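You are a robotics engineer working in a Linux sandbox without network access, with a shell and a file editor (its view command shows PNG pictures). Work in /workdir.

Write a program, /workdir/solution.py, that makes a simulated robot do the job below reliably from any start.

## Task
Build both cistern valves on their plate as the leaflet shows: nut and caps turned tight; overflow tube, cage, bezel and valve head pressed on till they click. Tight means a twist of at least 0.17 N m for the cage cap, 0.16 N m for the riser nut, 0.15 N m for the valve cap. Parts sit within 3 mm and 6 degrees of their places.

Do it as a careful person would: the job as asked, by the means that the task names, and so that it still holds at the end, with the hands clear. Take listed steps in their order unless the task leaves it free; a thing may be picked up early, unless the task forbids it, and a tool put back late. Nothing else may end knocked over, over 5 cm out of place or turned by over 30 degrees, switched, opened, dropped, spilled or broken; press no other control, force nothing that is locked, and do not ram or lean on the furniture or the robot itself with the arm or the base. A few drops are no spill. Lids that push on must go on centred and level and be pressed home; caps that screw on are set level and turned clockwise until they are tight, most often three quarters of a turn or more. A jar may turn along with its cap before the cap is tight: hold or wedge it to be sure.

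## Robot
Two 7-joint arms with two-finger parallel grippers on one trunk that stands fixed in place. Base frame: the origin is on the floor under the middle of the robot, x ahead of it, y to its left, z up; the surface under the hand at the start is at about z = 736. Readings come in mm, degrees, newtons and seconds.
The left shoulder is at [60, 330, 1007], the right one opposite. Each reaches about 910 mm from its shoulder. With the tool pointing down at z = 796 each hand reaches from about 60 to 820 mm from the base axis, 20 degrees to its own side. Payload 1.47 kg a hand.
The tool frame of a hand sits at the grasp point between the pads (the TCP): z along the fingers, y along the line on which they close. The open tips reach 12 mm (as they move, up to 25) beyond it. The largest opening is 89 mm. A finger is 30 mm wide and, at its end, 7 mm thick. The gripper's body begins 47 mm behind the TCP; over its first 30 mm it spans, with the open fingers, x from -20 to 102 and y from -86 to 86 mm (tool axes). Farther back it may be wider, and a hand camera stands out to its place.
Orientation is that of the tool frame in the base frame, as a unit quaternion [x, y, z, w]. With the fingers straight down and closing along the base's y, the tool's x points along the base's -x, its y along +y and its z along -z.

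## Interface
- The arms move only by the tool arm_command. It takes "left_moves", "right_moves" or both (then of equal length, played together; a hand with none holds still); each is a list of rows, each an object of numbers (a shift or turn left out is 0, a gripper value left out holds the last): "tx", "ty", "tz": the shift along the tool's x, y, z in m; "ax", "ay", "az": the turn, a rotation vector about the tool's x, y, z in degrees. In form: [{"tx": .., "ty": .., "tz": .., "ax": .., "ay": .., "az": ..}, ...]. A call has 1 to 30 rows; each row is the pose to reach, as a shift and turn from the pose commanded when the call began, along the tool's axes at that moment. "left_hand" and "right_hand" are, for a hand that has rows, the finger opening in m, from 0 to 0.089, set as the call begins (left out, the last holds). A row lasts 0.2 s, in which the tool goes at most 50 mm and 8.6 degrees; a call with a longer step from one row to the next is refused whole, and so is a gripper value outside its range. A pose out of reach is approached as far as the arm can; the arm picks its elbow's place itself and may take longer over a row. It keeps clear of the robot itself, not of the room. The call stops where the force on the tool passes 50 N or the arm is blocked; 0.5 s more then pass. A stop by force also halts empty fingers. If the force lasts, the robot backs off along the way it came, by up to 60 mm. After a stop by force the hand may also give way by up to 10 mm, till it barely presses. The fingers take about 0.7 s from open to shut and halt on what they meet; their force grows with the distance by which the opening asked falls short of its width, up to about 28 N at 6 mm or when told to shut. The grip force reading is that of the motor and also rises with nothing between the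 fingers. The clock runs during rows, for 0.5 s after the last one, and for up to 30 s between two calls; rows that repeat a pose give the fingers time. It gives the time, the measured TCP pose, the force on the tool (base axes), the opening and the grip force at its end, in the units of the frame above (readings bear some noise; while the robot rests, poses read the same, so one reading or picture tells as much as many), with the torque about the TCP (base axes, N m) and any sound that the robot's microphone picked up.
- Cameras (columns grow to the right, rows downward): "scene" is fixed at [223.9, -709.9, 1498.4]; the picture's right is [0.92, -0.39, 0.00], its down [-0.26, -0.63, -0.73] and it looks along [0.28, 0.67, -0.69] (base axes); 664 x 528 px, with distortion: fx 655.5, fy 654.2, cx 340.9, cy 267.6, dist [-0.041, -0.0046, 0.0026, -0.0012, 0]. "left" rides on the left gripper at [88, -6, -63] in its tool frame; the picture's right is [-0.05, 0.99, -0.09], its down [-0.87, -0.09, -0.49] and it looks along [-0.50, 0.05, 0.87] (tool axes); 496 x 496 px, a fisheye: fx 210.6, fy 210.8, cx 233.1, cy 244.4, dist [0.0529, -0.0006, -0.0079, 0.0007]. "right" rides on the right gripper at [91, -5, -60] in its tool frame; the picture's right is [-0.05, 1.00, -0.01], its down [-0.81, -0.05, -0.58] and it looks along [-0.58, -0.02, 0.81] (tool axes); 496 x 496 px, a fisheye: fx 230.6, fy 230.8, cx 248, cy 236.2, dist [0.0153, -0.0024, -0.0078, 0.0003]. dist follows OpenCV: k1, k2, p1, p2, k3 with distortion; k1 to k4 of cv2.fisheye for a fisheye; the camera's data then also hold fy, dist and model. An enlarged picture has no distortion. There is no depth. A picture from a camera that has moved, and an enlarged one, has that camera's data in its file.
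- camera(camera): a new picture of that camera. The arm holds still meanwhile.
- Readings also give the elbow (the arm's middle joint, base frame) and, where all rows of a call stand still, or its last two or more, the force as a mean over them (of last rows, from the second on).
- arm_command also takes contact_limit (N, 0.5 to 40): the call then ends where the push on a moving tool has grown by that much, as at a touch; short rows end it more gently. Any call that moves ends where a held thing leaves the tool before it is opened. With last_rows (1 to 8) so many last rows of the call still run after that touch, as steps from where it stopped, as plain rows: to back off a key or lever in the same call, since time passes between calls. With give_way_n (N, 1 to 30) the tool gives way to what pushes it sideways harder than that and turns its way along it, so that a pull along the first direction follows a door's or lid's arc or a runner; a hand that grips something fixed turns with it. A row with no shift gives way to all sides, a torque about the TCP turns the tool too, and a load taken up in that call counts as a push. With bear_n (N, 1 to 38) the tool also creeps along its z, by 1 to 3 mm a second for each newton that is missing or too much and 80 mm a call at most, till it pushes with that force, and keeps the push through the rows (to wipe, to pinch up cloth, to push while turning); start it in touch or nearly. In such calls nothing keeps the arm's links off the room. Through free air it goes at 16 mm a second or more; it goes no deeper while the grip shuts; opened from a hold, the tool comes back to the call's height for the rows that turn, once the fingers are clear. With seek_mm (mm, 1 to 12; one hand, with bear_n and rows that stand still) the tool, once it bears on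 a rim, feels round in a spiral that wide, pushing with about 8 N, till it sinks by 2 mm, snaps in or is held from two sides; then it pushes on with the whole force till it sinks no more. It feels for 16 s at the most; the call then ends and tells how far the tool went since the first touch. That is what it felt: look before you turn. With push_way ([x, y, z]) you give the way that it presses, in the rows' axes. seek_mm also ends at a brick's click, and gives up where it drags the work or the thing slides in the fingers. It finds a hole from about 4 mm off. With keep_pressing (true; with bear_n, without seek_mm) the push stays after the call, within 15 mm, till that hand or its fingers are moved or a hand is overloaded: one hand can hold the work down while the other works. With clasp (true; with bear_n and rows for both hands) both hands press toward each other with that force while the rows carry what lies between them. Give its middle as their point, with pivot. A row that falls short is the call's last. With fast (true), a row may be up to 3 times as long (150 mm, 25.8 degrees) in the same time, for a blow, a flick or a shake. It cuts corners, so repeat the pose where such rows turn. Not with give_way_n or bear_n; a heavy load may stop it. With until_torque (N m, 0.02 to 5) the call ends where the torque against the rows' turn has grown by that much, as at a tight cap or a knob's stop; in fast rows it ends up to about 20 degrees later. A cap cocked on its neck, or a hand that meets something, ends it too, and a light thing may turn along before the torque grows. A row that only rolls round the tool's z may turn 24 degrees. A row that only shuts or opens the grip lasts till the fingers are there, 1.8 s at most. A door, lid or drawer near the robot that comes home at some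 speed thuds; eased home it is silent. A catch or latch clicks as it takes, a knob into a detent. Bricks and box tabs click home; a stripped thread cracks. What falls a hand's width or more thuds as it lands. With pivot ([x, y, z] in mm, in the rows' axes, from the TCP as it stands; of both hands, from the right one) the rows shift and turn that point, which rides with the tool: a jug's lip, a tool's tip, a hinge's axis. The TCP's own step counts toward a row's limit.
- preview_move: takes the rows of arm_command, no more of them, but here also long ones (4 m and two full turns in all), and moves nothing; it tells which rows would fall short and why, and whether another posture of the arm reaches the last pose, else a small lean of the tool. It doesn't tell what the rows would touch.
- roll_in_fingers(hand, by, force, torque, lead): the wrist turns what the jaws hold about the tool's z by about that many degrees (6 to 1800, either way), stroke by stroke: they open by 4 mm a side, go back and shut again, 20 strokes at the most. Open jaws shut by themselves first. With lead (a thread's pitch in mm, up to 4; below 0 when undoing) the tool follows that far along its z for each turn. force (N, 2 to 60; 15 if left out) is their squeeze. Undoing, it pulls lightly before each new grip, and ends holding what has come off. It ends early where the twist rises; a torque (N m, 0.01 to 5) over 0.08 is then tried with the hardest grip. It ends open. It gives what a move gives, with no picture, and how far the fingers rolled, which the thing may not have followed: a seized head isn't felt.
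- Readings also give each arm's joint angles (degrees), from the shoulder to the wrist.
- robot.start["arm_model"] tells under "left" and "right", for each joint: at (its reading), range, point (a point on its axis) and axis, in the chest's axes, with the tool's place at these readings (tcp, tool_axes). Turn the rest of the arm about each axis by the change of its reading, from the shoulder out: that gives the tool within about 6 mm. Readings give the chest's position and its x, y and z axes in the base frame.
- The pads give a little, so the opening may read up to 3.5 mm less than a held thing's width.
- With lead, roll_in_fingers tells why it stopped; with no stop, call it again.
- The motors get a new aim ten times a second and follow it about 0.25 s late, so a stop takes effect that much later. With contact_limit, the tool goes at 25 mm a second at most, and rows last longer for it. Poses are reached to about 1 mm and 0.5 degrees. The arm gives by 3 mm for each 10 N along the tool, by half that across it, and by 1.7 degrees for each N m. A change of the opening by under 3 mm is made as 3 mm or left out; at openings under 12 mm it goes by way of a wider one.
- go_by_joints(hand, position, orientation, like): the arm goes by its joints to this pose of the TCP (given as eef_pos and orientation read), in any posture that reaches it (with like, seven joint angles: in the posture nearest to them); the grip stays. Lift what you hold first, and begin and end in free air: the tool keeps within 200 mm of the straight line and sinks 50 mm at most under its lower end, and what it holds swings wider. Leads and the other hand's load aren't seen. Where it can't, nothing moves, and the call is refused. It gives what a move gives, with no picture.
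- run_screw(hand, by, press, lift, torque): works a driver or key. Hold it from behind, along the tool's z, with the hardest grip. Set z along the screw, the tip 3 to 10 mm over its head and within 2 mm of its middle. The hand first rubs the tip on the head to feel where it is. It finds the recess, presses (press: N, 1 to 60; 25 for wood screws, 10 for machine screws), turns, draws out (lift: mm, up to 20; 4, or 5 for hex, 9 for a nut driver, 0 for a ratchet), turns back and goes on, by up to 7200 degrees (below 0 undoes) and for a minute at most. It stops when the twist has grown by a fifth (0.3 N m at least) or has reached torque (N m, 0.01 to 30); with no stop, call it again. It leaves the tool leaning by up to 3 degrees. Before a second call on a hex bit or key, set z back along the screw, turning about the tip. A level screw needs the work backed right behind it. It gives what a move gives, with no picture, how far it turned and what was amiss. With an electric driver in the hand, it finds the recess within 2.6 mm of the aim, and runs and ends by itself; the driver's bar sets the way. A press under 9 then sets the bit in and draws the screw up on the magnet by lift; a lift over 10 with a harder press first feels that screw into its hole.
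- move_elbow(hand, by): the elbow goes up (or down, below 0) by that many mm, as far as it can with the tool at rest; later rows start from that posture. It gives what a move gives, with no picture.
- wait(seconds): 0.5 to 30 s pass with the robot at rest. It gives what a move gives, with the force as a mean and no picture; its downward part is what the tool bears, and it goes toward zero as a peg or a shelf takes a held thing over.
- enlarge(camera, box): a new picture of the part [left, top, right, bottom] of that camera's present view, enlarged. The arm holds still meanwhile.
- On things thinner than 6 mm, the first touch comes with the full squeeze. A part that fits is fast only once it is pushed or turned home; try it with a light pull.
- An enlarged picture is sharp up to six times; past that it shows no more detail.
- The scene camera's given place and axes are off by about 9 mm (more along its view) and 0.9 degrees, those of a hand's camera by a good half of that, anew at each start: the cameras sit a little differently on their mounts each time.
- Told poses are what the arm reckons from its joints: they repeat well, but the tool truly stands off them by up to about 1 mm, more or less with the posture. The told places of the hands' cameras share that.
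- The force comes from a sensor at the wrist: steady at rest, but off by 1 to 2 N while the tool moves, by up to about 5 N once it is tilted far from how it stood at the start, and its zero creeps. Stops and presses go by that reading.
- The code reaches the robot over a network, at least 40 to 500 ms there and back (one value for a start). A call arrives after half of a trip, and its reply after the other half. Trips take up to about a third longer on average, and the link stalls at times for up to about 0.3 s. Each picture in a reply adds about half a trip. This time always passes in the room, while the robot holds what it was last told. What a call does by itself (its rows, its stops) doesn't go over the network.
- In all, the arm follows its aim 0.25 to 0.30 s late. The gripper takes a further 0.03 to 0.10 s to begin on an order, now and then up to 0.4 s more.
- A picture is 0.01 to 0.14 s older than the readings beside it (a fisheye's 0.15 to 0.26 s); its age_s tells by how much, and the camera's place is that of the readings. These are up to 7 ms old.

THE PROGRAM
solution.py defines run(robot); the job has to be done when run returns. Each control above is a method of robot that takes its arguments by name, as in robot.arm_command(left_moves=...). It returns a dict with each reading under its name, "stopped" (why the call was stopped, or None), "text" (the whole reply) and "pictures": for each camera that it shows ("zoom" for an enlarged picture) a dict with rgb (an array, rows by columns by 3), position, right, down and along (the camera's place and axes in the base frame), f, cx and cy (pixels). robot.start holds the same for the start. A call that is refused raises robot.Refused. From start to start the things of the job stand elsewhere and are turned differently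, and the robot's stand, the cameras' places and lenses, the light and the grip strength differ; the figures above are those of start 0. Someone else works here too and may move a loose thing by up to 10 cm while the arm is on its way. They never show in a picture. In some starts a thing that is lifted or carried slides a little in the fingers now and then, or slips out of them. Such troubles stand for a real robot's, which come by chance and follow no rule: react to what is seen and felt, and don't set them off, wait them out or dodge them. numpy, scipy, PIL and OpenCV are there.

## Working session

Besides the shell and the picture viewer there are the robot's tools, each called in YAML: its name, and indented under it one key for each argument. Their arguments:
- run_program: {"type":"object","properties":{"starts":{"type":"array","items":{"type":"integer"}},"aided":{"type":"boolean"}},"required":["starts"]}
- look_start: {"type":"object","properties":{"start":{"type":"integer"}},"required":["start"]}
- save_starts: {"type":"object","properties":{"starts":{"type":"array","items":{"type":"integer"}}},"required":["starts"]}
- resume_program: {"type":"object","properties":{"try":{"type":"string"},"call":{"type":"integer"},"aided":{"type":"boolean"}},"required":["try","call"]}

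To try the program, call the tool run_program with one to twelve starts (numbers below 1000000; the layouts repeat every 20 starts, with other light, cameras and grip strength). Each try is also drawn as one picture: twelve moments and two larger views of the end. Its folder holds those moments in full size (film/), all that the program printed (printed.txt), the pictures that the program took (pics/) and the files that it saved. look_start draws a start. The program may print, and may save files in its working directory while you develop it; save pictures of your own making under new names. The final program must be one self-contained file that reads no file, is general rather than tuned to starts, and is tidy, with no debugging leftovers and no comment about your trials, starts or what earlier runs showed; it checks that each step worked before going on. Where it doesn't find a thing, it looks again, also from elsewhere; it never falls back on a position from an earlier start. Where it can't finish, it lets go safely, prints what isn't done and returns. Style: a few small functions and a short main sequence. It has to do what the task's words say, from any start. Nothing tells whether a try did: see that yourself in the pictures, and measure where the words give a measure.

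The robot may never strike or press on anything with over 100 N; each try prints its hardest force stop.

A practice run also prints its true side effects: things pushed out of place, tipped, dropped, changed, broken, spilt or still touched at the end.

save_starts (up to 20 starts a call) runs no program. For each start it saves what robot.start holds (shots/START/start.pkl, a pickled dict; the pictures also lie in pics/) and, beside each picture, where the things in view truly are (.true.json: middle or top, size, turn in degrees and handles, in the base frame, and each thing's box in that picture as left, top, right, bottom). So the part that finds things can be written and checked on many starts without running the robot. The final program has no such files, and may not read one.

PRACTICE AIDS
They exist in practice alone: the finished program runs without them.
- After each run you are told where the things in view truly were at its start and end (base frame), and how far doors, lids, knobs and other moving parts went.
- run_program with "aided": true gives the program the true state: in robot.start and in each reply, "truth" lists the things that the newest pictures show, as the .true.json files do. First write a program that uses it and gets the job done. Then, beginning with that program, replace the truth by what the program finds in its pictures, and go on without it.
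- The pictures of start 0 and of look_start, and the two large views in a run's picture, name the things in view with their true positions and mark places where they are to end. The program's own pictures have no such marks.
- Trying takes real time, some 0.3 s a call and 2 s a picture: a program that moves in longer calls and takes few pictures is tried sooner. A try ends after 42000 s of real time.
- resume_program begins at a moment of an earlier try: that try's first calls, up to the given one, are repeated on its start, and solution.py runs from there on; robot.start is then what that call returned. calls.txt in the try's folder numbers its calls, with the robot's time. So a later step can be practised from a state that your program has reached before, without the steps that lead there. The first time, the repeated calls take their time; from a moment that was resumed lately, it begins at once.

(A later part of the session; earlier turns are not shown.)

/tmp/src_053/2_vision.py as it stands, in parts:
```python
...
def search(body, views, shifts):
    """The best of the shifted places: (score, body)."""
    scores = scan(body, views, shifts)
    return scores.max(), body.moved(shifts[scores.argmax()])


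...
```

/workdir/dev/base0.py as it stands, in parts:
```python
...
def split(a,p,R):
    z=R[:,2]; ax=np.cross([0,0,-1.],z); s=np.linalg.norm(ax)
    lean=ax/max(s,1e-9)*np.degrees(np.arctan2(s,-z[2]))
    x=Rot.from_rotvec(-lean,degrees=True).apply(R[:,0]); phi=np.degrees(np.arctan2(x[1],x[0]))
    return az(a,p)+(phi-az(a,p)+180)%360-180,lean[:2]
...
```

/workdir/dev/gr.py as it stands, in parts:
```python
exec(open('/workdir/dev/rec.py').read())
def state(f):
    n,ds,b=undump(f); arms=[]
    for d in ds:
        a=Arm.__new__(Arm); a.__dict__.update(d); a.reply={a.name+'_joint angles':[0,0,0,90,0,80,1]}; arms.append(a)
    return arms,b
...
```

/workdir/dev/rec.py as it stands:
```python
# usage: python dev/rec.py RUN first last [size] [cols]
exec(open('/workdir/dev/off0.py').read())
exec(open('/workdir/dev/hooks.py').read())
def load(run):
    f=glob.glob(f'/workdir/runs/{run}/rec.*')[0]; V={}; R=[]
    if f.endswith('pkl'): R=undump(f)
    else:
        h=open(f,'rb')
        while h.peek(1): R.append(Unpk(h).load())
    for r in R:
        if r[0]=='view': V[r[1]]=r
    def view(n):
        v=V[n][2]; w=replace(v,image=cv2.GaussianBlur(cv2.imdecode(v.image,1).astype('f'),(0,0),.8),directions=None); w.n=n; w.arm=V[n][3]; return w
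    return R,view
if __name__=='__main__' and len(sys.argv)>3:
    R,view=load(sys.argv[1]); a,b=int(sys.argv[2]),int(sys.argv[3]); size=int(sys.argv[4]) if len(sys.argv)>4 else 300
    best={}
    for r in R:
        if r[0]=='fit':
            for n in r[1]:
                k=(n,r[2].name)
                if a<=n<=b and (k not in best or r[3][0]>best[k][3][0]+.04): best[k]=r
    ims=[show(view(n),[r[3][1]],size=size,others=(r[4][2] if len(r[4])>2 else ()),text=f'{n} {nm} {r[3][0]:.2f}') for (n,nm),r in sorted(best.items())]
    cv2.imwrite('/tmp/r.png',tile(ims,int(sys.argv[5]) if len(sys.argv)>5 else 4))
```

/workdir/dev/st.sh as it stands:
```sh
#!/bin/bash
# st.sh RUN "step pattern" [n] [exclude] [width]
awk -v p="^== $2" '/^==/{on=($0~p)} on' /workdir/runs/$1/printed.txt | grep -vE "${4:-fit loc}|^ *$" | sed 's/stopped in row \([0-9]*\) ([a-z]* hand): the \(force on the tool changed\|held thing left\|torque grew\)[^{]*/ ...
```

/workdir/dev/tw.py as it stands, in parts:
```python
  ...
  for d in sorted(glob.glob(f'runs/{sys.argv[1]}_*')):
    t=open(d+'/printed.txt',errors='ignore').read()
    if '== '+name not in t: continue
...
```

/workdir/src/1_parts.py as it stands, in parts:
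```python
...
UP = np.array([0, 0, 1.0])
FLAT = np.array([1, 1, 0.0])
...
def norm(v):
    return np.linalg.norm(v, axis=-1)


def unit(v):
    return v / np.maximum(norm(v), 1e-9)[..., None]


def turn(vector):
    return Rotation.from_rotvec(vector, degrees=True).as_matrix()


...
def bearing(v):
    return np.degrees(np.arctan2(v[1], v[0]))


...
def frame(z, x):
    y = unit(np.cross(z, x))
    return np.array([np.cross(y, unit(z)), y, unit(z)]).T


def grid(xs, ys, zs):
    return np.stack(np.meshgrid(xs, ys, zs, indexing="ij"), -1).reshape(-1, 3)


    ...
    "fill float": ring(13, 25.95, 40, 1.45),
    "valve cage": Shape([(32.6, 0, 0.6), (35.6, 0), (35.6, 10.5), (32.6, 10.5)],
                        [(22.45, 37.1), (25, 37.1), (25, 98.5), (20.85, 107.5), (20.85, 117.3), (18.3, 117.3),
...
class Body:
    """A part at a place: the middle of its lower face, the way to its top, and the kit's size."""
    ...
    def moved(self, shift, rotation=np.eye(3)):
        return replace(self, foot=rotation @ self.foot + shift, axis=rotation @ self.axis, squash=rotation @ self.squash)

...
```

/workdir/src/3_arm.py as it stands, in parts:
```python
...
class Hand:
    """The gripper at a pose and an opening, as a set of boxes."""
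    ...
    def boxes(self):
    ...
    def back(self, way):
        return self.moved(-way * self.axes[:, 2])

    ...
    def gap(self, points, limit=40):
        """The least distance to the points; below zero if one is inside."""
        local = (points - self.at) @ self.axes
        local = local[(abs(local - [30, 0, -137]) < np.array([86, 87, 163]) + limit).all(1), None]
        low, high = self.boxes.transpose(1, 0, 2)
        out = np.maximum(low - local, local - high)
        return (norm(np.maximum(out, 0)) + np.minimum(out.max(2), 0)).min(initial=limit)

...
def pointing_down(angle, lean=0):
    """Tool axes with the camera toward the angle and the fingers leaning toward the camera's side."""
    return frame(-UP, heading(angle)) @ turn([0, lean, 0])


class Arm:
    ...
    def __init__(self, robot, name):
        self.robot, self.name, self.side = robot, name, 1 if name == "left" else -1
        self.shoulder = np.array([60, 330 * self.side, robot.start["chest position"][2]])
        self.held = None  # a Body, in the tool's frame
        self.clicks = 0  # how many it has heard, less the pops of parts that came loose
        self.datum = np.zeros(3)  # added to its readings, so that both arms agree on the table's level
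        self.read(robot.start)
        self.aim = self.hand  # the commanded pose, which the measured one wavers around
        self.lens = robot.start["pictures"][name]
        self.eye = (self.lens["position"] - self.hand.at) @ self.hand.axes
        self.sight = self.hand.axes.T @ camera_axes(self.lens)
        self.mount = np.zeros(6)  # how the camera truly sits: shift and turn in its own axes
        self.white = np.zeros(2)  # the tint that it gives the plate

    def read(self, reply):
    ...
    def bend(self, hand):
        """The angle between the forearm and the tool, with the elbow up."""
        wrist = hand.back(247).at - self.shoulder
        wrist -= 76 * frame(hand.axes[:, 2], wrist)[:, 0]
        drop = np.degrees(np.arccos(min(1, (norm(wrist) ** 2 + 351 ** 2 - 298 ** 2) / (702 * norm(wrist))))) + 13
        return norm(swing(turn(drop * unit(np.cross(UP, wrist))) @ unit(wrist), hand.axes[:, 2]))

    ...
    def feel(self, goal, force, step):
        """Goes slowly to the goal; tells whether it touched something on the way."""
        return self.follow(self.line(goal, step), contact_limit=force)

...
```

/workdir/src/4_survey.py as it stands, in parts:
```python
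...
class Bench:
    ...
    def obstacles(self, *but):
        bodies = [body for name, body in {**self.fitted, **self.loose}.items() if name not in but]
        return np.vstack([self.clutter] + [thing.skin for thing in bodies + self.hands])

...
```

```bash
cd /workdir && cat > /tmp/t.py <<'E'
exec(open('/workdir/dev/rec.py').read().split('if __name__')[0])
import re
def vec(s): return np.array([float(x) for x in s.replace(',',' ').split()])
for d in sorted(glob.glob('/workdir/runs/05[479]_*')):
    t=open(d+'/printed.txt',errors='ignore').read()
    if '== valve cage' not in t: continue
    t=t.split('== valve cage')[1].split('\n== ')[0]
    for g in t.split('\n grip ')[1:]:
        m=re.match(r'(\w+) \[(.*?)\] \[(.*?)\] w (\S+) (\d+)',g); at,att=vec(m[2]),vec(m[3])
        if norm(att[:2])<1: continue
        g0=g.split('  measure')[0]
        f=max(re.findall(r'fit loc \[.*?\] (\S+) valve cage \[(.*?)\] ax\[(.*?)\] s(\S+)',g0),default=None)
        if f is None or len(vec(f[2]))<3: continue
        b=Body('valve cage',vec(f[1]),unit(vec(f[2])),float(f[3]))
        c=re.search(r"#\d+ \d+s arm_ . \{'(\w+)': \S+\} \d+ \[(.*?)\]",g.split('  measure')[1])
        if not c: continue
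        sh=np.array([60,330 if m[1]=='left' else -330,0])
        axes=turn(att*FLAT)@pointing_down(att[2]+bearing(at-sh))
        h=Hand(vec(c[2]),axes,float(m[4])+int(m[5]))
        dz=re.findall(r'datum '+m[1]+r' \[(.*?)\]',open(d+'/printed.txt',errors='ignore').read()); h=h.moved(vec(dz[0]))
        P=h.at+np.vstack([grid(*np.linspace(lo,hi,25).T) for lo,hi in h.boxes[:7]])@h.axes.T
        z=(P-b.foot)@b.axis/b.scale; r=norm(P-b.foot-np.outer(z*b.scale,b.axis))/b.scale
        print(d[-11:],'HIT' if c[1]=='contact_limit' else 'ok ','short %.0f'%((at-h.at)@axes[:,2]),' '.join('%3.0f'%r[(z>a)&(z<a+5)].min(initial=99) for a in range(-15,65,5)))
print(' '*24,' '.join('%3d'%a for a in range(-15,65,5)))
E
python /tmp/t.py | awk '{c=0; for(i=5;i<=14;i++) if($i<70) c++; if(c||/HIT/||/-15/) print}'
```

```text
/054_start5 ok  short 0  99  99  99  99  99  99  99  99  99  69  50  45  47  46  38  31
057_start11 HIT short 25  67  62  57  52  52  53  48  44  42  38  35  32  29  27  27  29
057_start13 ok  short 2  99  99  99  49  44  39  33  28  27  33  38  38  37  36  36  36
/057_start4 HIT short 12  99  99  99  99  99  99  99  99  99  99  99  99  99  40  37  36
/057_start6 ok  short 0  99  99  99  99  99  44  39  35  29  25  28  32  37  36  35  35
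059_start31 HIT short 25  66  61  55  52  53  52  47  45  42  38  34  32  30  29  29  31
059_start31 HIT short 26  68  63  57  52  53  53  48  44  41  37  34  31  29  27  27  29
059_start31 HIT short 26  68  63  58  53  52  57  53  50  46  43  40  37  35  34  35  37
059_start31 ok  short 0  99  99  99  99  99  99  71  62  53  49  51  45  42  37  33  32
059_start35 HIT short 37  67  62  57  52  51  56  53  50  47  44  41  38  36  35  36  38
059_start35 HIT short 36  65  60  55  51  53  56  53  50  47  44  41  39  37  37  38  40
059_start35 HIT short 36  65  60  55  51  53  57  53  51  48  44  42  39  38  37  38  41
059_start35 HIT short 38  67  62  57  53  56  57  53  52  48  44  42  39  38  37  39  41
059_start35 HIT short 38  65  60  55  52  55  56  53  51  48  44  42  39  38  38  39  42
                         -15 -10  -5   0   5  10  15  20  25  30  35  40  45  50  55  60
```

```bash
cd /workdir && dev/st.sh 057_start4 "valve cage" 9 "fit loc|^stock"; dev/st.sh 059_start37 "riser nut" 600 "fit loc|held" 150 | sed -n '14,40p'
```

```text
== valve cage at call 899 1329s
 grip right [462.01 329.03 776.92] [47.3 2.44 33.56] w 49.5 22
 measure valve cage right 0.63 col 0.0 [-2.14 0.28 -0.24]
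 #907 1347s arm_ r {'contact_limit': 4} 15 [467.4 335.6 807.3] F [0.4 0.2 -0.3] M [0.01 0.0 0.02] w 71.3 0.1 stopped in row 15 (right hand): the arm was blocked (forearm on something o {'the right forearm leant on something up to 
 #908 1348s arm_ r {} 1 [459.4 334.6 807.1] F [0.4 0.0 -0.4] M [0.04 0.0 0.02] w 71.3 0.0 {'the right forearm leant on something up to 7 N': '' 'hardest press of base trunk or arm so far': '42 N'}
 #909 1350s arm_ r {'right_hand': 0.0} 1 [459.5 334.8 807.5] F [0.3 0.3 -0.2] M [-0.02 0.0 0.01] w 46.4 27.5 {'the right forearm leant on something up to 9 N': '' 'hardest press of base trunk or arm so far': '42 N'}
 close valve cage 49.5 -3.1
 #910 1352s arm_ r {} 3 [458.9 335.0 835.7] F [0.1 0.1 -0.8] M [0.01 -0.03 -0.01] w 46.4 27.5 {'the right forearm leant on something up to 8 N': '' 'hardest press of base trunk or arm so far': '42 N'}
 LOAD valve cage right 0.55 [0.03 -0.4 0.34]
 after 0.70 col 0.5 [0.43 0.08 15.41] left riser nut
 strokes right [34.64 -20. 26.92] 40
 24:0.06(2,3) 40:0.02(1,5)
 24:0.02(4,4) 40:-0.01(1,4)
 24:0.06(3,4) 40:0.00(2,6)
 24:0.04(1,3) 40:-0.03(3,4)
 24:0.04(3,4) 40:0.00(2,5)
 24:0.08(1,3) 40:-0.03(2,5)
 24:0.02(3,4) 40:-0.01(1,5)
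 24:0.05(2,4) 40:0.02(3,6)
 24:0.01(3,4) 40:0.01(2,5)
 24:-0.02(3,2) 40:0.01(2,6)
 24:0.05(3,4) 40:0.03(3,5)
 24:0.06(2,3) 40:0.01(5,6)
 24:0.06(3,4) 40:-0.02(2,5)
 24:0.01(1,4) 40:-0.04(1,4)
 24:0.04(3,4) 40:0.01(2,5)
 24:0.00(3,3) 40:-0.00(3,6)
 24:0.09(3,4) 40:0.00(3,5)
 24:0.06(1,3) 40:0.01(2,4)
 24:0.03(4,4) 40:-0.03(2,6)
 24:0.04(2,1) 40:-0.01(2,4)
 24:0.07(3,4) 40:-0.03(2,4)
 24:0.04(2,3) 40:-0.03(2,6)
 24:0.08(2,2) 40:-0.03(3,4)
 24:-0.01(3,2) 40:0.03(3,5)
 24:0.07(3,4) 40:-0.01(3,4)
```

```bash
cd /workdir && dev/st.sh 059_start38 "cage cap" 60 "fit loc|held" 200 | tail -22; dev/st.sh 059_start31 "button bezel" 60 "fit loc|held" 300 | tail -19|head -8; grep -h "#[0-9]* \['" runs/059_*/printed.txt | cut -c1-250
```

```text
 press #1290 [2. 749.88] 755.7:5(1) 755.9:1(1) drift [0.1 0.3]
 TOUCH cage cap right 0.06 table -0.12
 #1297 1861s arm_ r {'right_hand': 0.0} 1 [349.2 -90.8 768.6] F [0.2 -0.5 0.3] M [0.05 0.04 0.02] w 52.8 27.8 
 close cage cap 53.5 -0.7
 LOAD cage cap right 0.84 [0.47 -0.32 -0.29]
 measure valve cage right 0.73 [0.6 -0.01 -0.16]
 LOAD cage cap right 0.84 [-0.1 0.3 0.02]
 #1318 1883s arm_ r {'contact_limit': 3} 1 [547.4 109.3 908.2] F [0.2 -0.8 0.1] M [0.07 0.06 0.03] w 52.8 27.7 row1 force on the tool changed 
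 lower #1318 [-4. 11.26 11.26 4.] 12.9<0.6> 12.6<0.2> 11.6<0.3> 10.7<0.4> 10.1<1.0> 9.2<0.2> 8.1<0.3> 6.9<0.1> 5.8<0.1> 5.7<0.1> 4.8<0.3> end [-0.31 0.23]
 press #1321 [4. 902.03] 910.8:3(2) 910.8:6(3) 910.8:0(1) drift [0. 0.]
 put_on cage cap [0.03 -0.27 4.81] low -4.0 rise 11.3
 after 0.83 col 0.2 [-0.15 -0.47 4.06] right cage cap
 TRUE cage cap [547.0 109.0 889.0] yaw -41.0 tilt 0 levels [117.53 141.77]
 strokes left [0. 0. 94.43] 180
 24:0.01(2,3) 48:0.05(1,4) 72:0.05(2,6) 96:0.04(1,5) 120:0.05(1,7) 144:0.04(1,9) 168:0.06(2,7) 180:0.06(2,8)
 24:0.04(2,4) 48:0.06(2,4) 72:0.05(2,6) 96:0.03(4,8) 120:0.06(2,6) 144:0.04(2,7) 168:0.05(2,7) 180:0.06(2,7)
 24:0.04(2,4) 48:0.04(2,6) 72:0.04(3,6) 96:0.03(3,6) 120:0.05(1,7) 144:0.03(1,7) 168:0.05(1,7) 180:0.04(1,7)
 24:0.05(2,4) 48:0.07(2,4) 72:0.04(3,6) 96:0.05(2,7) 120:0.05(1,7) 144:0.04(2,7) 168:0.04(5,6) 180:0.05(1,8)
 #1414 2028s arm_ l {'until_torque': 0.13} 3 [547.1 108.9 905.0] F [1.6 0.1 0.5] M [0.0 0.18 0.11] w 53.6 27.6 row3 torque grew 
 24:0.11(0,0) 26:0.16(2,4) 28:0.19(2,4) 30:0.22(1,5) 32:0.24(0,7) 34:0.28(0,7) 36:0.29(2,6) 38:0.32(0,8) 40:0.34(1,8) 42:0.32(1,8) 44:0.31(1,8) 46:0.43(1,8)
 after 0.80 col 0.2 [-0.29 0.39 0.48] left cage cap
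 TRUE cage cap [547.0 109.0 884.0] yaw -84.0 tilt 0 levels [112.87 137.11]
 measure cage cap right 0.72 [-0. 0.12 0.66]
 LOAD button bezel right 0.67 [-0.25 -0.7 0.35]
 #1895 2410s arm_ r {'contact_limit': 3} 1 [637.6 -27.2 914.6] F [0.4 0.2 1.4] M [-0.05 0.07 0.02] w 48.4 27.8 row1 force on the tool changed 
 lower #1895 [-4. 9.04 9.04 2.5] 11.5<0.4> 10.4<0.6> 9.5<0.5> 8.4<0.5> 7.2<0.8> 7.9<0.3>1(0) 5.8<0.2> 4.9<0.2> 4.3<0.4> 3.9<0.3> 2.7<0.2> 1.5<0.2> 0.4<0.1> 0.4<0.1> 0.3<0.1>2(0) 0.3<0.1>1(0) end [-0.08 0.11]
 press #1908 [28. 916.03] 920.3:4(0) 920.2:6(1) 920.1:9(2) 920.1:10(1) 920.1:13(2) 920.0:15(2) 920.0:18(3) 919.9:19(2) 919.9:21(2) 919.7:22(1) 918.1:22(1) 916.2:23(1) 916.7:1(0) drift [0.4 -0.4]
 put_on button bezel [0.36 -0.37 -3.32] low -4.0 rise 9.0
 after 0.80 col 0.5 [0.5 -0.55 -0.02] right button bezel
 TRUE button bezel [638.0 -28.0 893.0] yaw 57.0 tilt 0 levels [125.27 154.62]
  #1065 ['right: row 8 (row 8: the arm is stretched; short by 3.0 mm and 4.0 degrees)'] [23.7, 65.9, 8.3, 24.8, 155.0, -84.8, -138.4]
  #1066 ['right: row 6 (row 6: joint 5, 6, 7 at its end (1 is at the shoulder); short by 30.0 mm and 5.0 degrees)'] [16.8, 32.9, 4.4, 51.4, 175.4, -94.6, -173.6]
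  #918 ['right: row 11 (row 11: the arm is stretched; short by 2.0 mm and 6.0 degrees)'] [29.3, 64.8, 26.7, 25.5, 152.6, -88.6, -165.5]
  #919 ['right: row 6 (row 6: joint 5, 6, 7 at its end (1 is at the shoulder); short by 38.0 mm and 2.0 degrees)'] [27.4, 34.1, 11.9, 50.9, 172.7, -94.6, -174.8]
```

```bash
cd /workdir && for d in runs/05[3-9]_*; do n=$(grep -c "leant\|blocked" $d/printed.txt); [ $n -gt 0 ] && echo $d $n $(grep -o "hardest press[^}]*" $d/printed.txt | tail -1) && grep -m2 "leant\|blocked" $d/printed.txt | cut -c1-330; done; grep -n -m1 -B6 "did not get" runs/059_start38/printed.txt | cut -c1-260; grep -n "LEFT\|held thing left" runs/059_start38/printed.txt | cut -c1-200; grep -B1 -A1 "'pop'" runs/059_start31/printed.txt | cut -c1-300
```

```text
runs/057_start4 4 hardest press of base, trunk or arm so far': '42 N'
  #907 1347s arm_ r {'contact_limit': 4} 15 [467.4, 335.6, 807.3] F [0.4, 0.2, -0.3] M [0.01, 0.0, 0.02] w 71.3 0.1 stopped in row 15 (right hand): the arm was blocked (forearm on something o {'the right forearm leant on something, up to 42 N': '', 'hardest press of base, trunk or arm so far': '42 N'}
  #908 1348s arm_ r {} 1 [459.4, 334.6, 807.1] F [0.4, 0.0, -0.4] M [0.04, 0.0, 0.02] w 71.3 0.0  {'the right forearm leant on something, up to 7 N': '', 'hardest press of base, trunk or arm so far': '42 N'}
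488-  #1251 1792s arm_ r {'contact_limit': 3} 11 [346.8, -91.5, 753.4] F [0.3, -0.4, 0.6] M [0.04, 0.04, 0.03] w 75.1 0.3 stopped in row 9 (right hand): the force on the tool changed by as much as  
489-  press #1253 [  2.   749.71] 755.8:5(2) 755.9:1(1) drift [0.  0.2]
490-  TOUCH cage cap right 0.24 table -0.12
491-  #1257 1798s arm_ r {'right_hand': 0.0} 1 [346.5, -91.6, 768.4] F [0.2, -0.4, 0.3] M [0.06, 0.05, 0.02] w 52.8 27.8  
492-  close cage cap 53.5 -0.7
493-  #1258 1800s arm_ r {} 3 [345.9, -92.2, 798.6] F [0.0, -0.4, 0.0] M [0.05, 0.01, 0.02] w 24.9 3.0 stopped in row 3 (right hand): the held thing left the tool; the commanded  
494:At the cage cap: the right arm did not get where it should.
210:  #519 719s arm_ l {} 20 [741.3, 341.3, 890.4] F [0.5, 0.1, 0.2] M [-0.03, 0.08, 0.0] w 0.0 23.0 stopped in row 4 (left hand): the held thing left the tool; the commanded p 
293:  #633 903s arm_ l {} 1 [369.9, 114.5, 756.4] F [0.9, -0.2, 0.6] M [0.0, 0.15, 0.02] w 64.1 0.1 stopped in row 1 (left hand): the held thing left the tool; the commanded p 
493:  #1258 1800s arm_ r {} 3 [345.9, -92.2, 798.6] F [0.0, -0.4, 0.0] M [0.05, 0.01, 0.02] w 24.9 3.0 stopped in row 3 (right hand): the held thing left the tool; the commanded  
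589:  #1555 2222s arm_ l {} 7 [546.4, 108.4, 941.7] F [1.3, 0.3, 1.2] M [-0.01, 0.22, 0.0] w 41.2 0.3 stopped in row 7 (left hand): the held thing left the tool; the commanded p 
  lower #1920 [-6.5  0.  -2.5] 2.8<0.3> 1.6<0.5> 0.1<0.6> -0.8<0.4>0(1) -1.8<0.6> -1.6<0.3> -2.1<0.7> end [-0.52 -0.54]
  #1926 2441s arm_ r {} 1 [636.1, -27.6, 932.4] F [-3.8, -1.9, 15.7] M [-0.19, 0.3, 0.01] w 30.7 5.2  {'heard': 'pop'}
  press #1927 [ 46.   933.54] 937.8:3(0) 937.7:5(1) 937.7:7(1) 937.6:10(0) 937.5:12(1) 938.1:16(4)pop 937.9:1(0) drift [-1.2 -0.9]
```

```bash
cd /workdir && dev/st.sh 059_start31 "button bezel" 90 "fit loc| held \[" 300 | tail -16; grep -h "TRUE button bezel" runs/05[79]*/printed.txt | awk '{print $NF,$(NF-1)}' | head -0; for r in 059_start34 059_start37 059_start38 057_start1; do dev/st.sh $r "button bezel" 90 "fit loc| held \[" 330 | grep -E "lower|press.*28\.|press.*46\.|snap" | sed 's/\].*\(.\{90\}\)$/] ..\1/'; echo; done
```

```text
 lower #1895 [-4. 9.04 9.04 2.5] 11.5<0.4> 10.4<0.6> 9.5<0.5> 8.4<0.5> 7.2<0.8> 7.9<0.3>1(0) 5.8<0.2> 4.9<0.2> 4.3<0.4> 3.9<0.3> 2.7<0.2> 1.5<0.2> 0.4<0.1> 0.4<0.1> 0.3<0.1>2(0) 0.3<0.1>1(0) end [-0.08 0.11]
 press #1908 [28. 916.03] 920.3:4(0) 920.2:6(1) 920.1:9(2) 920.1:10(1) 920.1:13(2) 920.0:15(2) 920.0:18(3) 919.9:19(2) 919.9:21(2) 919.7:22(1) 918.1:22(1) 916.2:23(1) 916.7:1(0) drift [0.4 -0.4]
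 put_on button bezel [0.36 -0.37 -3.32] low -4.0 rise 9.0
 after 0.80 col 0.5 [0.5 -0.55 -0.02] right button bezel
 TRUE button bezel [638.0 -28.0 893.0] yaw 57.0 tilt 0 levels [125.27 154.62]
 #1920 2436s arm_ r {'contact_limit': 3} 1 [637.2 -27.1 932.2] F [0.1 0.4 0.8] M [-0.06 0.05 0.02] w 38.7 0.3 row1 force on the tool changed 
 lower #1920 [-6.5 0. -2.5] 2.8<0.3> 1.6<0.5> 0.1<0.6> -0.8<0.4>0(1) -1.8<0.6> -1.6<0.3> -2.1<0.7> end [-0.52 -0.54]
 #1926 2441s arm_ r {} 1 [636.1 -27.6 932.4] F [-3.8 -1.9 15.7] M [-0.19 0.3 0.01] w 30.7 5.2 {'heard': 'pop'}
 press #1927 [46. 933.54] 937.8:3(0) 937.7:5(1) 937.7:7(1) 937.6:10(0) 937.5:12(1) 938.1:16(4)pop 937.9:1(0) drift [-1.2 -0.9]
 #1929 2445s arm_ r {'right_hand': 0.0585} 1 [636.8 -28.5 974.2] F [0.1 0.1 0.2] M [-0.01 0.02 0.01] w 58.8 0.0 
 #1933 2454s arm_ r {'right_hand': 0.0531} 1 [628.8 -24.7 820.1] F [0.0 0.4 0.2] M [-0.02 0.02 -0.03] w 52.8 0.0 
 #1934 2455s arm_ r {'right_hand': 0.0501} 1 [628.8 -24.7 820.1] F [0.0 0.3 0.2] M [-0.01 0.03 -0.03] w 50.7 2.1 
 #1935 2456s arm_ r {'right_hand': 0.0} 1 [628.7 -24.7 820.1] F [-0.3 0.3 0.6] M [-0.04 0.04 -0.04] w 50.7 25.3 
 #1941 2461s arm_ r {} 1 [628.4 -24.5 820.0] F [-3.6 -1.6 18.1] M [-0.31 0.17 -0.04] w 50.7 26.0 {'heard': 'snap'}
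 press #1942 [36. 818.56] 825.9:5(3) 825.8:6(1) 825.8:9(2) 825.8:13(4) 825.7:15(3) 825.7:18(4)snap 825.7:1(0) drift [-0.5 0.2]
 #1943 2463s arm_ r {'right_hand': 0.0651} 1 [628.3 -24.4 820.1] F [0.2 0.3 0.4] M [-0.01 0.06 -0.03] w 64.7 0.1 
 lower #1279 [-4. 8.77 8.77 2.5] ...1>1(0) 3.6<1.1> 2.5<0.1> 1.1<0.5> 0.5<0.6>1(1) 0.5<0.5>2(1) 0.4<0.4>5(0) end [-0.04 0.43]
 #1291 1802s arm_ r {} 1 [519.7 -40.0 915.3] F [-0.4 0.6 21.1] M [-0.13 -0.03 -0.07] w 45.6 27.5 {'heard': 'snap'}
 press #1292 [28. 911.31] ...5:24(6) 915.4:26(5) 915.2:28(5) 915.0:30(4) 907.0:21(1)snap 907.1:-1(3) drift [-0.1 -0.1]

 lower #1815 [-4. 9.6 9.6 2.5] ..2.8<0.7> 1.8<1.0>0(1) 1.6<0.9>0(1) 0.7<1.1>1(1) 0.6<1.0>2(0) 0.6<0.3>4(1) end [-0.15 0.21]
 #1820 2784s arm_ r {} 1 [522.7 112.8 937.8] F [-1.4 -1.3 14.2] M [-0.3 0.17 0.03] w 50.4 27.6 {'heard': 'snap'}
 press #1821 [28. 923.65] ..928.1:6(1) 928.1:8(2) 928.0:11(3) 927.9:13(3) 927.0:14(2)snap 927.0:0(0) drift [-0.3 -0.2]

 lower #1501 [-4. 9.49 9.49 2.5] 11.9<0.6> 10.7<1.0> 10.1<0.2> 9.5<0.7> end [0.39 0.69]
 lower #1521 [-4. 9.49 9.49 2.5] 5.0<0.3> 3.8<0.1> 2.9<0.2> 2.8<0.1>0(1) 1.5<0.2>0(1) 1.3<0.4> end [0.41 0.18]
 press #1532 [28. 922.06] ..(2) 926.8:18(2) 926.7:21(2) 925.4:22(2) 923.7:23(2) 922.1:23(1) 922.5:1(2) drift [0.1 0.1]
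 lower #1544 [-6.5 0. -2.5] 2.1<0.8> 2.1<0.8> 0.9<0.8> -0.0<0.7> -1.1<0.6> -2.0<0.9> -2.1<0.3>3(1) end [0.24 -0.13]
 #1554 2219s arm_ l {} 1 [547.0 108.1 940.7] F [-3.8 3.7 34.8] M [0.07 0.48 0.02] w 40.0 12.2 {'heard': 'snap'}
 press #1556 [46. 941.28] ..4.7:21(2) 944.5:24(2) 944.4:27(2) 944.2:29(2) 943.4:35(5)snap 944.3:3(1) drift [-0.4 -0.7]

 lower #1279 [-4. 8.87 8.87 2.5] ...7<0.3> 2.7<0.5>1(2) 1.6<0.3>0(1) 0.7<0.9>1(1) 0.6<0.9>2(1) 0.6<0.9>4(0) end [-0.36 -0.78]
 #1289 1817s arm_ r {} 1 [511.2 18.9 906.9] F [-3.0 -3.5 27.4] M [-0.1 0.03 -0.04] w 46.8 27.4 {'heard': 'snap'}
 press #1290 [28. 912.87] ..17.1:19(4) 917.1:21(4) 917.0:24(4) 916.9:26(6) 916.0:27(5)snap 916.1:0(0) drift [0.5 -0.6]
```

```bash
cd /workdir && cat > /tmp/t.py <<'E'
import glob,re
for d in sorted(glob.glob('runs/0[45][0-9]_*')):
    try: T=open(d+'/printed.txt',errors='ignore').read().split('\n')
    except: continue
    st=''
    for i,l in enumerate(T):
        if l.startswith('== '): st=l[3:].split(' at ')[0]
        if re.match(r'  press #\d+ \[ ?4[0-9]\.',l):
            ws=[re.search(r' w (\S+ \S+)',x)[1] for x in T[i-3:i] if re.search(r'\] w (\S+ \S+)',x)]
            print(d[5:],st,ws,' '.join(l.split(' drift')[0].split()[-5:]))
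E
python /tmp/t.py | tail -40
```

```text
044_start3 valve cage ['35.9 0.1', '42.4 17.8', '36.5 0.5'] 899.2:18(3) 899.2:22(4) 899.0:24(4) 895.4:22(4)snap 899.0:4(3)
050_start5 valve cage ['33.9 5.0', '35.5 0.0'] 911.3:22(3) 911.2:25(3) 911.1:27(2) 910.1:28(4)snap 910.5:1(1)
052_start5  ['33.5 5.0', '35.9 0.0'] 911.1:19(3) 911.4:24(3) 911.1:26(3) 910.3:28(4)snap 910.4:1(1)
054_start10 valve cage ['30.8 5.2'] 899.8:22(3) 899.8:24(2) 899.7:26(2) 898.9:30(6)snap 899.3:3(1)
054_start2 button bezel ['39.3 3.7', '40.8 0.1'] 946.8:14(3) 946.7:15(3) 946.8:18(2) 946.3:22(4)snap 946.4:0(1)
054_start5 valve cage ['34.3 5.8'] 911.3:22(2) 911.2:25(2) 911.1:27(2) 910.3:30(5)snap 910.8:2(1)
054_start8 valve cage ['34.0 5.0', '36.4 0.0'] 910.4:21(3) 910.3:22(3) 910.2:25(2) 909.3:27(4)snap 909.7:1(0)
057_start1 valve cage ['33.6 0.1', '34.4 2.4'] 899.4:12(2) 899.4:14(1) 899.3:17(4) 898.2:18(4)snap 898.8:0(2)
057_start13 button bezel ['35.0 4.6'] 932.8:15(2) 933.1:21(5) 932.9:24(6) 932.2:26(6)snap 932.5:2(1)
057_start3 valve cage ['30.5 0.1'] 909.0:15(4) 908.9:18(4) 907.7:20(6) 908.3:5(3)snap 908.0:4(1)
057_start4 valve cage ['30.8 5.3', '33.7 0.0', '33.7 0.1'] 899.3:23(7) 899.6:25(6) 899.6:26(6) 899.1:29(7)snap 899.6:-2(1)
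057_start6 button bezel ['38.8 6.1', '40.7 0.1'] 945.4:23(3) 945.2:26(4) 944.9:28(4) 944.5:31(5)snap 944.7:1(2)
059_start31 overflow tube ['30.7 11.9', '22.4 0.0'] 893.5:27(3) 893.5:30(3) 893.4:32(3) 887.8:29(5)snap 892.5:3(1)
059_start31 button bezel ['38.7 0.3', '30.7 5.2'] 937.7:7(1) 937.6:10(0) 937.5:12(1) 938.1:16(4)pop 937.9:1(0)
059_start34 valve cage ['32.9 5.5'] 900.4:19(4) 899.2:21(5) 900.1:25(6) 899.1:28(8)snap 899.9:2(1)
059_start38 button bezel ['40.0 12.2', '41.2 0.3'] 944.5:24(2) 944.4:27(2) 944.2:29(2) 943.4:35(5)snap 944.3:3(1)
```

```bash
cd /workdir && grep -A8 "#910 " runs/057_start4/printed.txt | grep held | cut -c1-200; cat > /tmp/t.py <<'E'
exec(open('/workdir/dev/gr.py').read().split("if __name__")[0].replace("exec(open('/workdir/dev/rec.py').read())","exec(open('/workdir/dev/rec.py').read().split('if __name__')[0])"))
import re
arms,bench=state('/workdir/runs/057_start4/state899.pkl'); arm=arms[1]
at=np.array([459.4,334.6,807.1])+arm.datum; att=np.array([47.3,2.44,33.56])
h=Hand(at,turn(att*FLAT)@pointing_down(att[2]+bearing(at-arm.shoulder)),71)
w=h.back(247).at-arm.shoulder; print('flange',w+arm.shoulder)
w-=76*frame(h.axes[:,2],w)[:,0]
drop=np.degrees(np.arccos(min(1,(norm(w)**2+351**2-298**2)/(702*norm(w)))))+13
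way=turn(drop*unit(np.cross(UP,w)))@unit(w); w+=arm.shoulder
print('wrist',w,'way',way,'bend',arm.bend(h))
P=bench.obstacles('valve cage')
for s in(0,50,100): d=norm(P-(w-s*way)); print(s,d.min(),P[d.argmin()])
print('gap',h.gap(P))
st=pickle.load(open('/workdir/shots/4/start.pkl','rb')); m=st['arm_model']['right']
t=open('/workdir/runs/057_start4/printed.txt').read().split('#910 ')[1]; q=eval(re.search(r' q (\[.*?\])',t)[1])
J=m['joints'] if 'joints' in m else m
R=np.eye(3);T=np.zeros(3)
for j,a in zip(J,q):
    p=R@np.array(j['point'])+T; ax=R@np.array(j['axis']); print((p+st['chest position']+arm.datum-[0,0,28]).round(),ax.round(2))
    r=turn(ax*(a-j['at'])); R=r@R; T=r@(T-p)+p
E
python /tmp/t.py
```

```text
  held [42.28  0.05 72.52] [-46.32   0.06] [([0.5, -0.3, -5.9], 102)] q [18.9, 67.9, 51.9, 80.3, -27.8, 13.4, -36.0]
flange [468.76 153.13 968.69]
wrist [406.77 121.65 938.01] way [ 0.43  0.56 -0.71] bend 28.92000728319087
0 104.65253872799886 [479.25  99.58 865.82]
50 143.05370579928942 [479.25  99.58 865.82]
100 186.7271162851405 [480.28  93.95 865.82]
gap 40.0Traceback (most recent call last):
  File "/tmp/t.py", line 19, in <module>
    p=R@np.array(j['point'])+T; ax=R@np.array(j['axis']); print((p+st['chest position']+arm.datum-[0,0,28]).round(),ax.round(2))
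                 ~^^^^^^^^^
TypeError: string indices must be integers, not 'str'
```

```bash
cd /workdir && python - <<'E'
import pickle
st=pickle.load(open('/workdir/shots/4/start.pkl','rb')); m=st['arm_model']['right']
for k,v in m.items(): print(k,str(v)[:420])
E
grep -n "arm_model" -l dev/*.py *.py
```

```text
at [54.36, -17.69, -15.6, 112.48, -4.75, 84.59, -140.07]
range [[-175.0, 175.0], [-116.0, 118.0], [-175.0, 175.0], [-3.0, 181.0], [-175.0, 175.0], [-95.0, 178.0], [-175.0, 175.0]]
point [[60.0, -330.0, 0.0], [60.0, -330.0, 0.0], [8.1, -402.4, 279.1], [47.7, -371.4, 294.5], [318.9, -152.9, 339.2], [318.9, -152.9, 339.2], [377.2, -104.1, 242.3]]
axis [[0.0, 0.0, 1.0], [-0.8127, 0.5827, 0.0], [-0.1771, -0.2469, 0.9527], [-0.6335, 0.7694, 0.0817], [0.7637, 0.6388, -0.0939], [-0.6417, 0.767, -0.0007], [0.0008, -0.0003, -1.0]]
slides [False, False, False, False, False, False, False]
tcp [377.3, -104.2, 92.5]
tool_axes [[-1.0, 0.0002, -0.0008], [0.0002, 1.0, -0.0003], [0.0008, -0.0003, -1.0]]
```

```bash
cd /workdir && python - <<'E'
s=open('/tmp/t.py').read().split("J=m[")[0]+'''
R=np.eye(3);T=np.zeros(3)
for i,a in enumerate(q):
    p=R@np.array(m['point'][i])+T; ax=R@np.array(m['axis'][i]); x=p+st['chest position']+arm.datum; print(x.round(),ax.round(2),norm(P-x).min().round())
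    r=turn(ax*(a-m['at'][i])); R=r@R; T=r@(T-p)+p
print(R@m['tcp']+T+st['chest position']+arm.datum); print(arms[0].hand.at)
'''
open('/tmp/t.py','w').write(s)
E
python /tmp/t.py; sed -n 900,912p runs/057_start4/calls.txt | tr '\n' ';'; grep -A4 "#910 " runs/057_start4/printed.txt | cut -c1-250
```

```text
flange [468.76 153.13 968.69]
wrist [406.77 121.65 938.01] way [ 0.43  0.56 -0.71] bend 28.92000728319087
0 104.65253872799886 [479.25  99.58 865.82]
50 143.05370579928942 [479.25  99.58 865.82]
100 186.7271162851405 [480.28  93.95 865.82]
gap 40.0
[  60. -330. 1001.] [0. 0. 1.] 467.0
[  60. -330. 1001.] [-0.32  0.95  0.  ] 467.0
[ 317. -242. 1112.] [0.88 0.3  0.38] 363.0
[ 315. -199. 1082.] [-0.48  0.49  0.73] 320.0
[421. 107. 946.] [ 0.11  0.86 -0.5 ] 100.0
[421. 107. 946.] [-0.83  0.36  0.43] 100.0
[462. 222. 929.] [-0.02  0.75 -0.66] 131.0
[458.95 334.75 830.28]
[ 419.6   549.9  1000.28]
900 1334.6 s arm_command;901 1336.0 s arm_command;902 1336.3 s enlarge;903 1338.0 s arm_command;904 1339.6 s arm_command;905 1339.9 s enlarge;906 1343.1 s arm_command;907 1347.4 s arm_command;908 1348.3 s arm_command;909 1350.3 s arm_command;910 1351.6 s arm_command;911 1351.9 s enlarge;912 1360.8 s arm_command;  #910 1352s arm_ r {} 3 [458.9, 335.0, 835.7] F [0.1, 0.1, -0.8] M [0.01, -0.03, -0.01] w 46.4 27.5  {'the right forearm leant on something, up to 8 N': '', 'hardest press of base, trunk or arm so far': '42 N'}
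  fit loc [911] 0.55 valve cage [456.05 417.31 813.76] ax[ 0.04 -0.98 -0.22] s0.989 [ 0.06 -0.39  0.34]
  LOAD valve cage right 0.55 [ 0.03 -0.4   0.34]
  held [42.28  0.05 72.52] [-46.32   0.06] [([0.5, -0.3, -5.9], 102)] q [18.9, 67.9, 51.9, 80.3, -27.8, 13.4, -36.0]
 spot [ 445.55 -177.66  816.99] [  6.03  53.61 -28.05]
```

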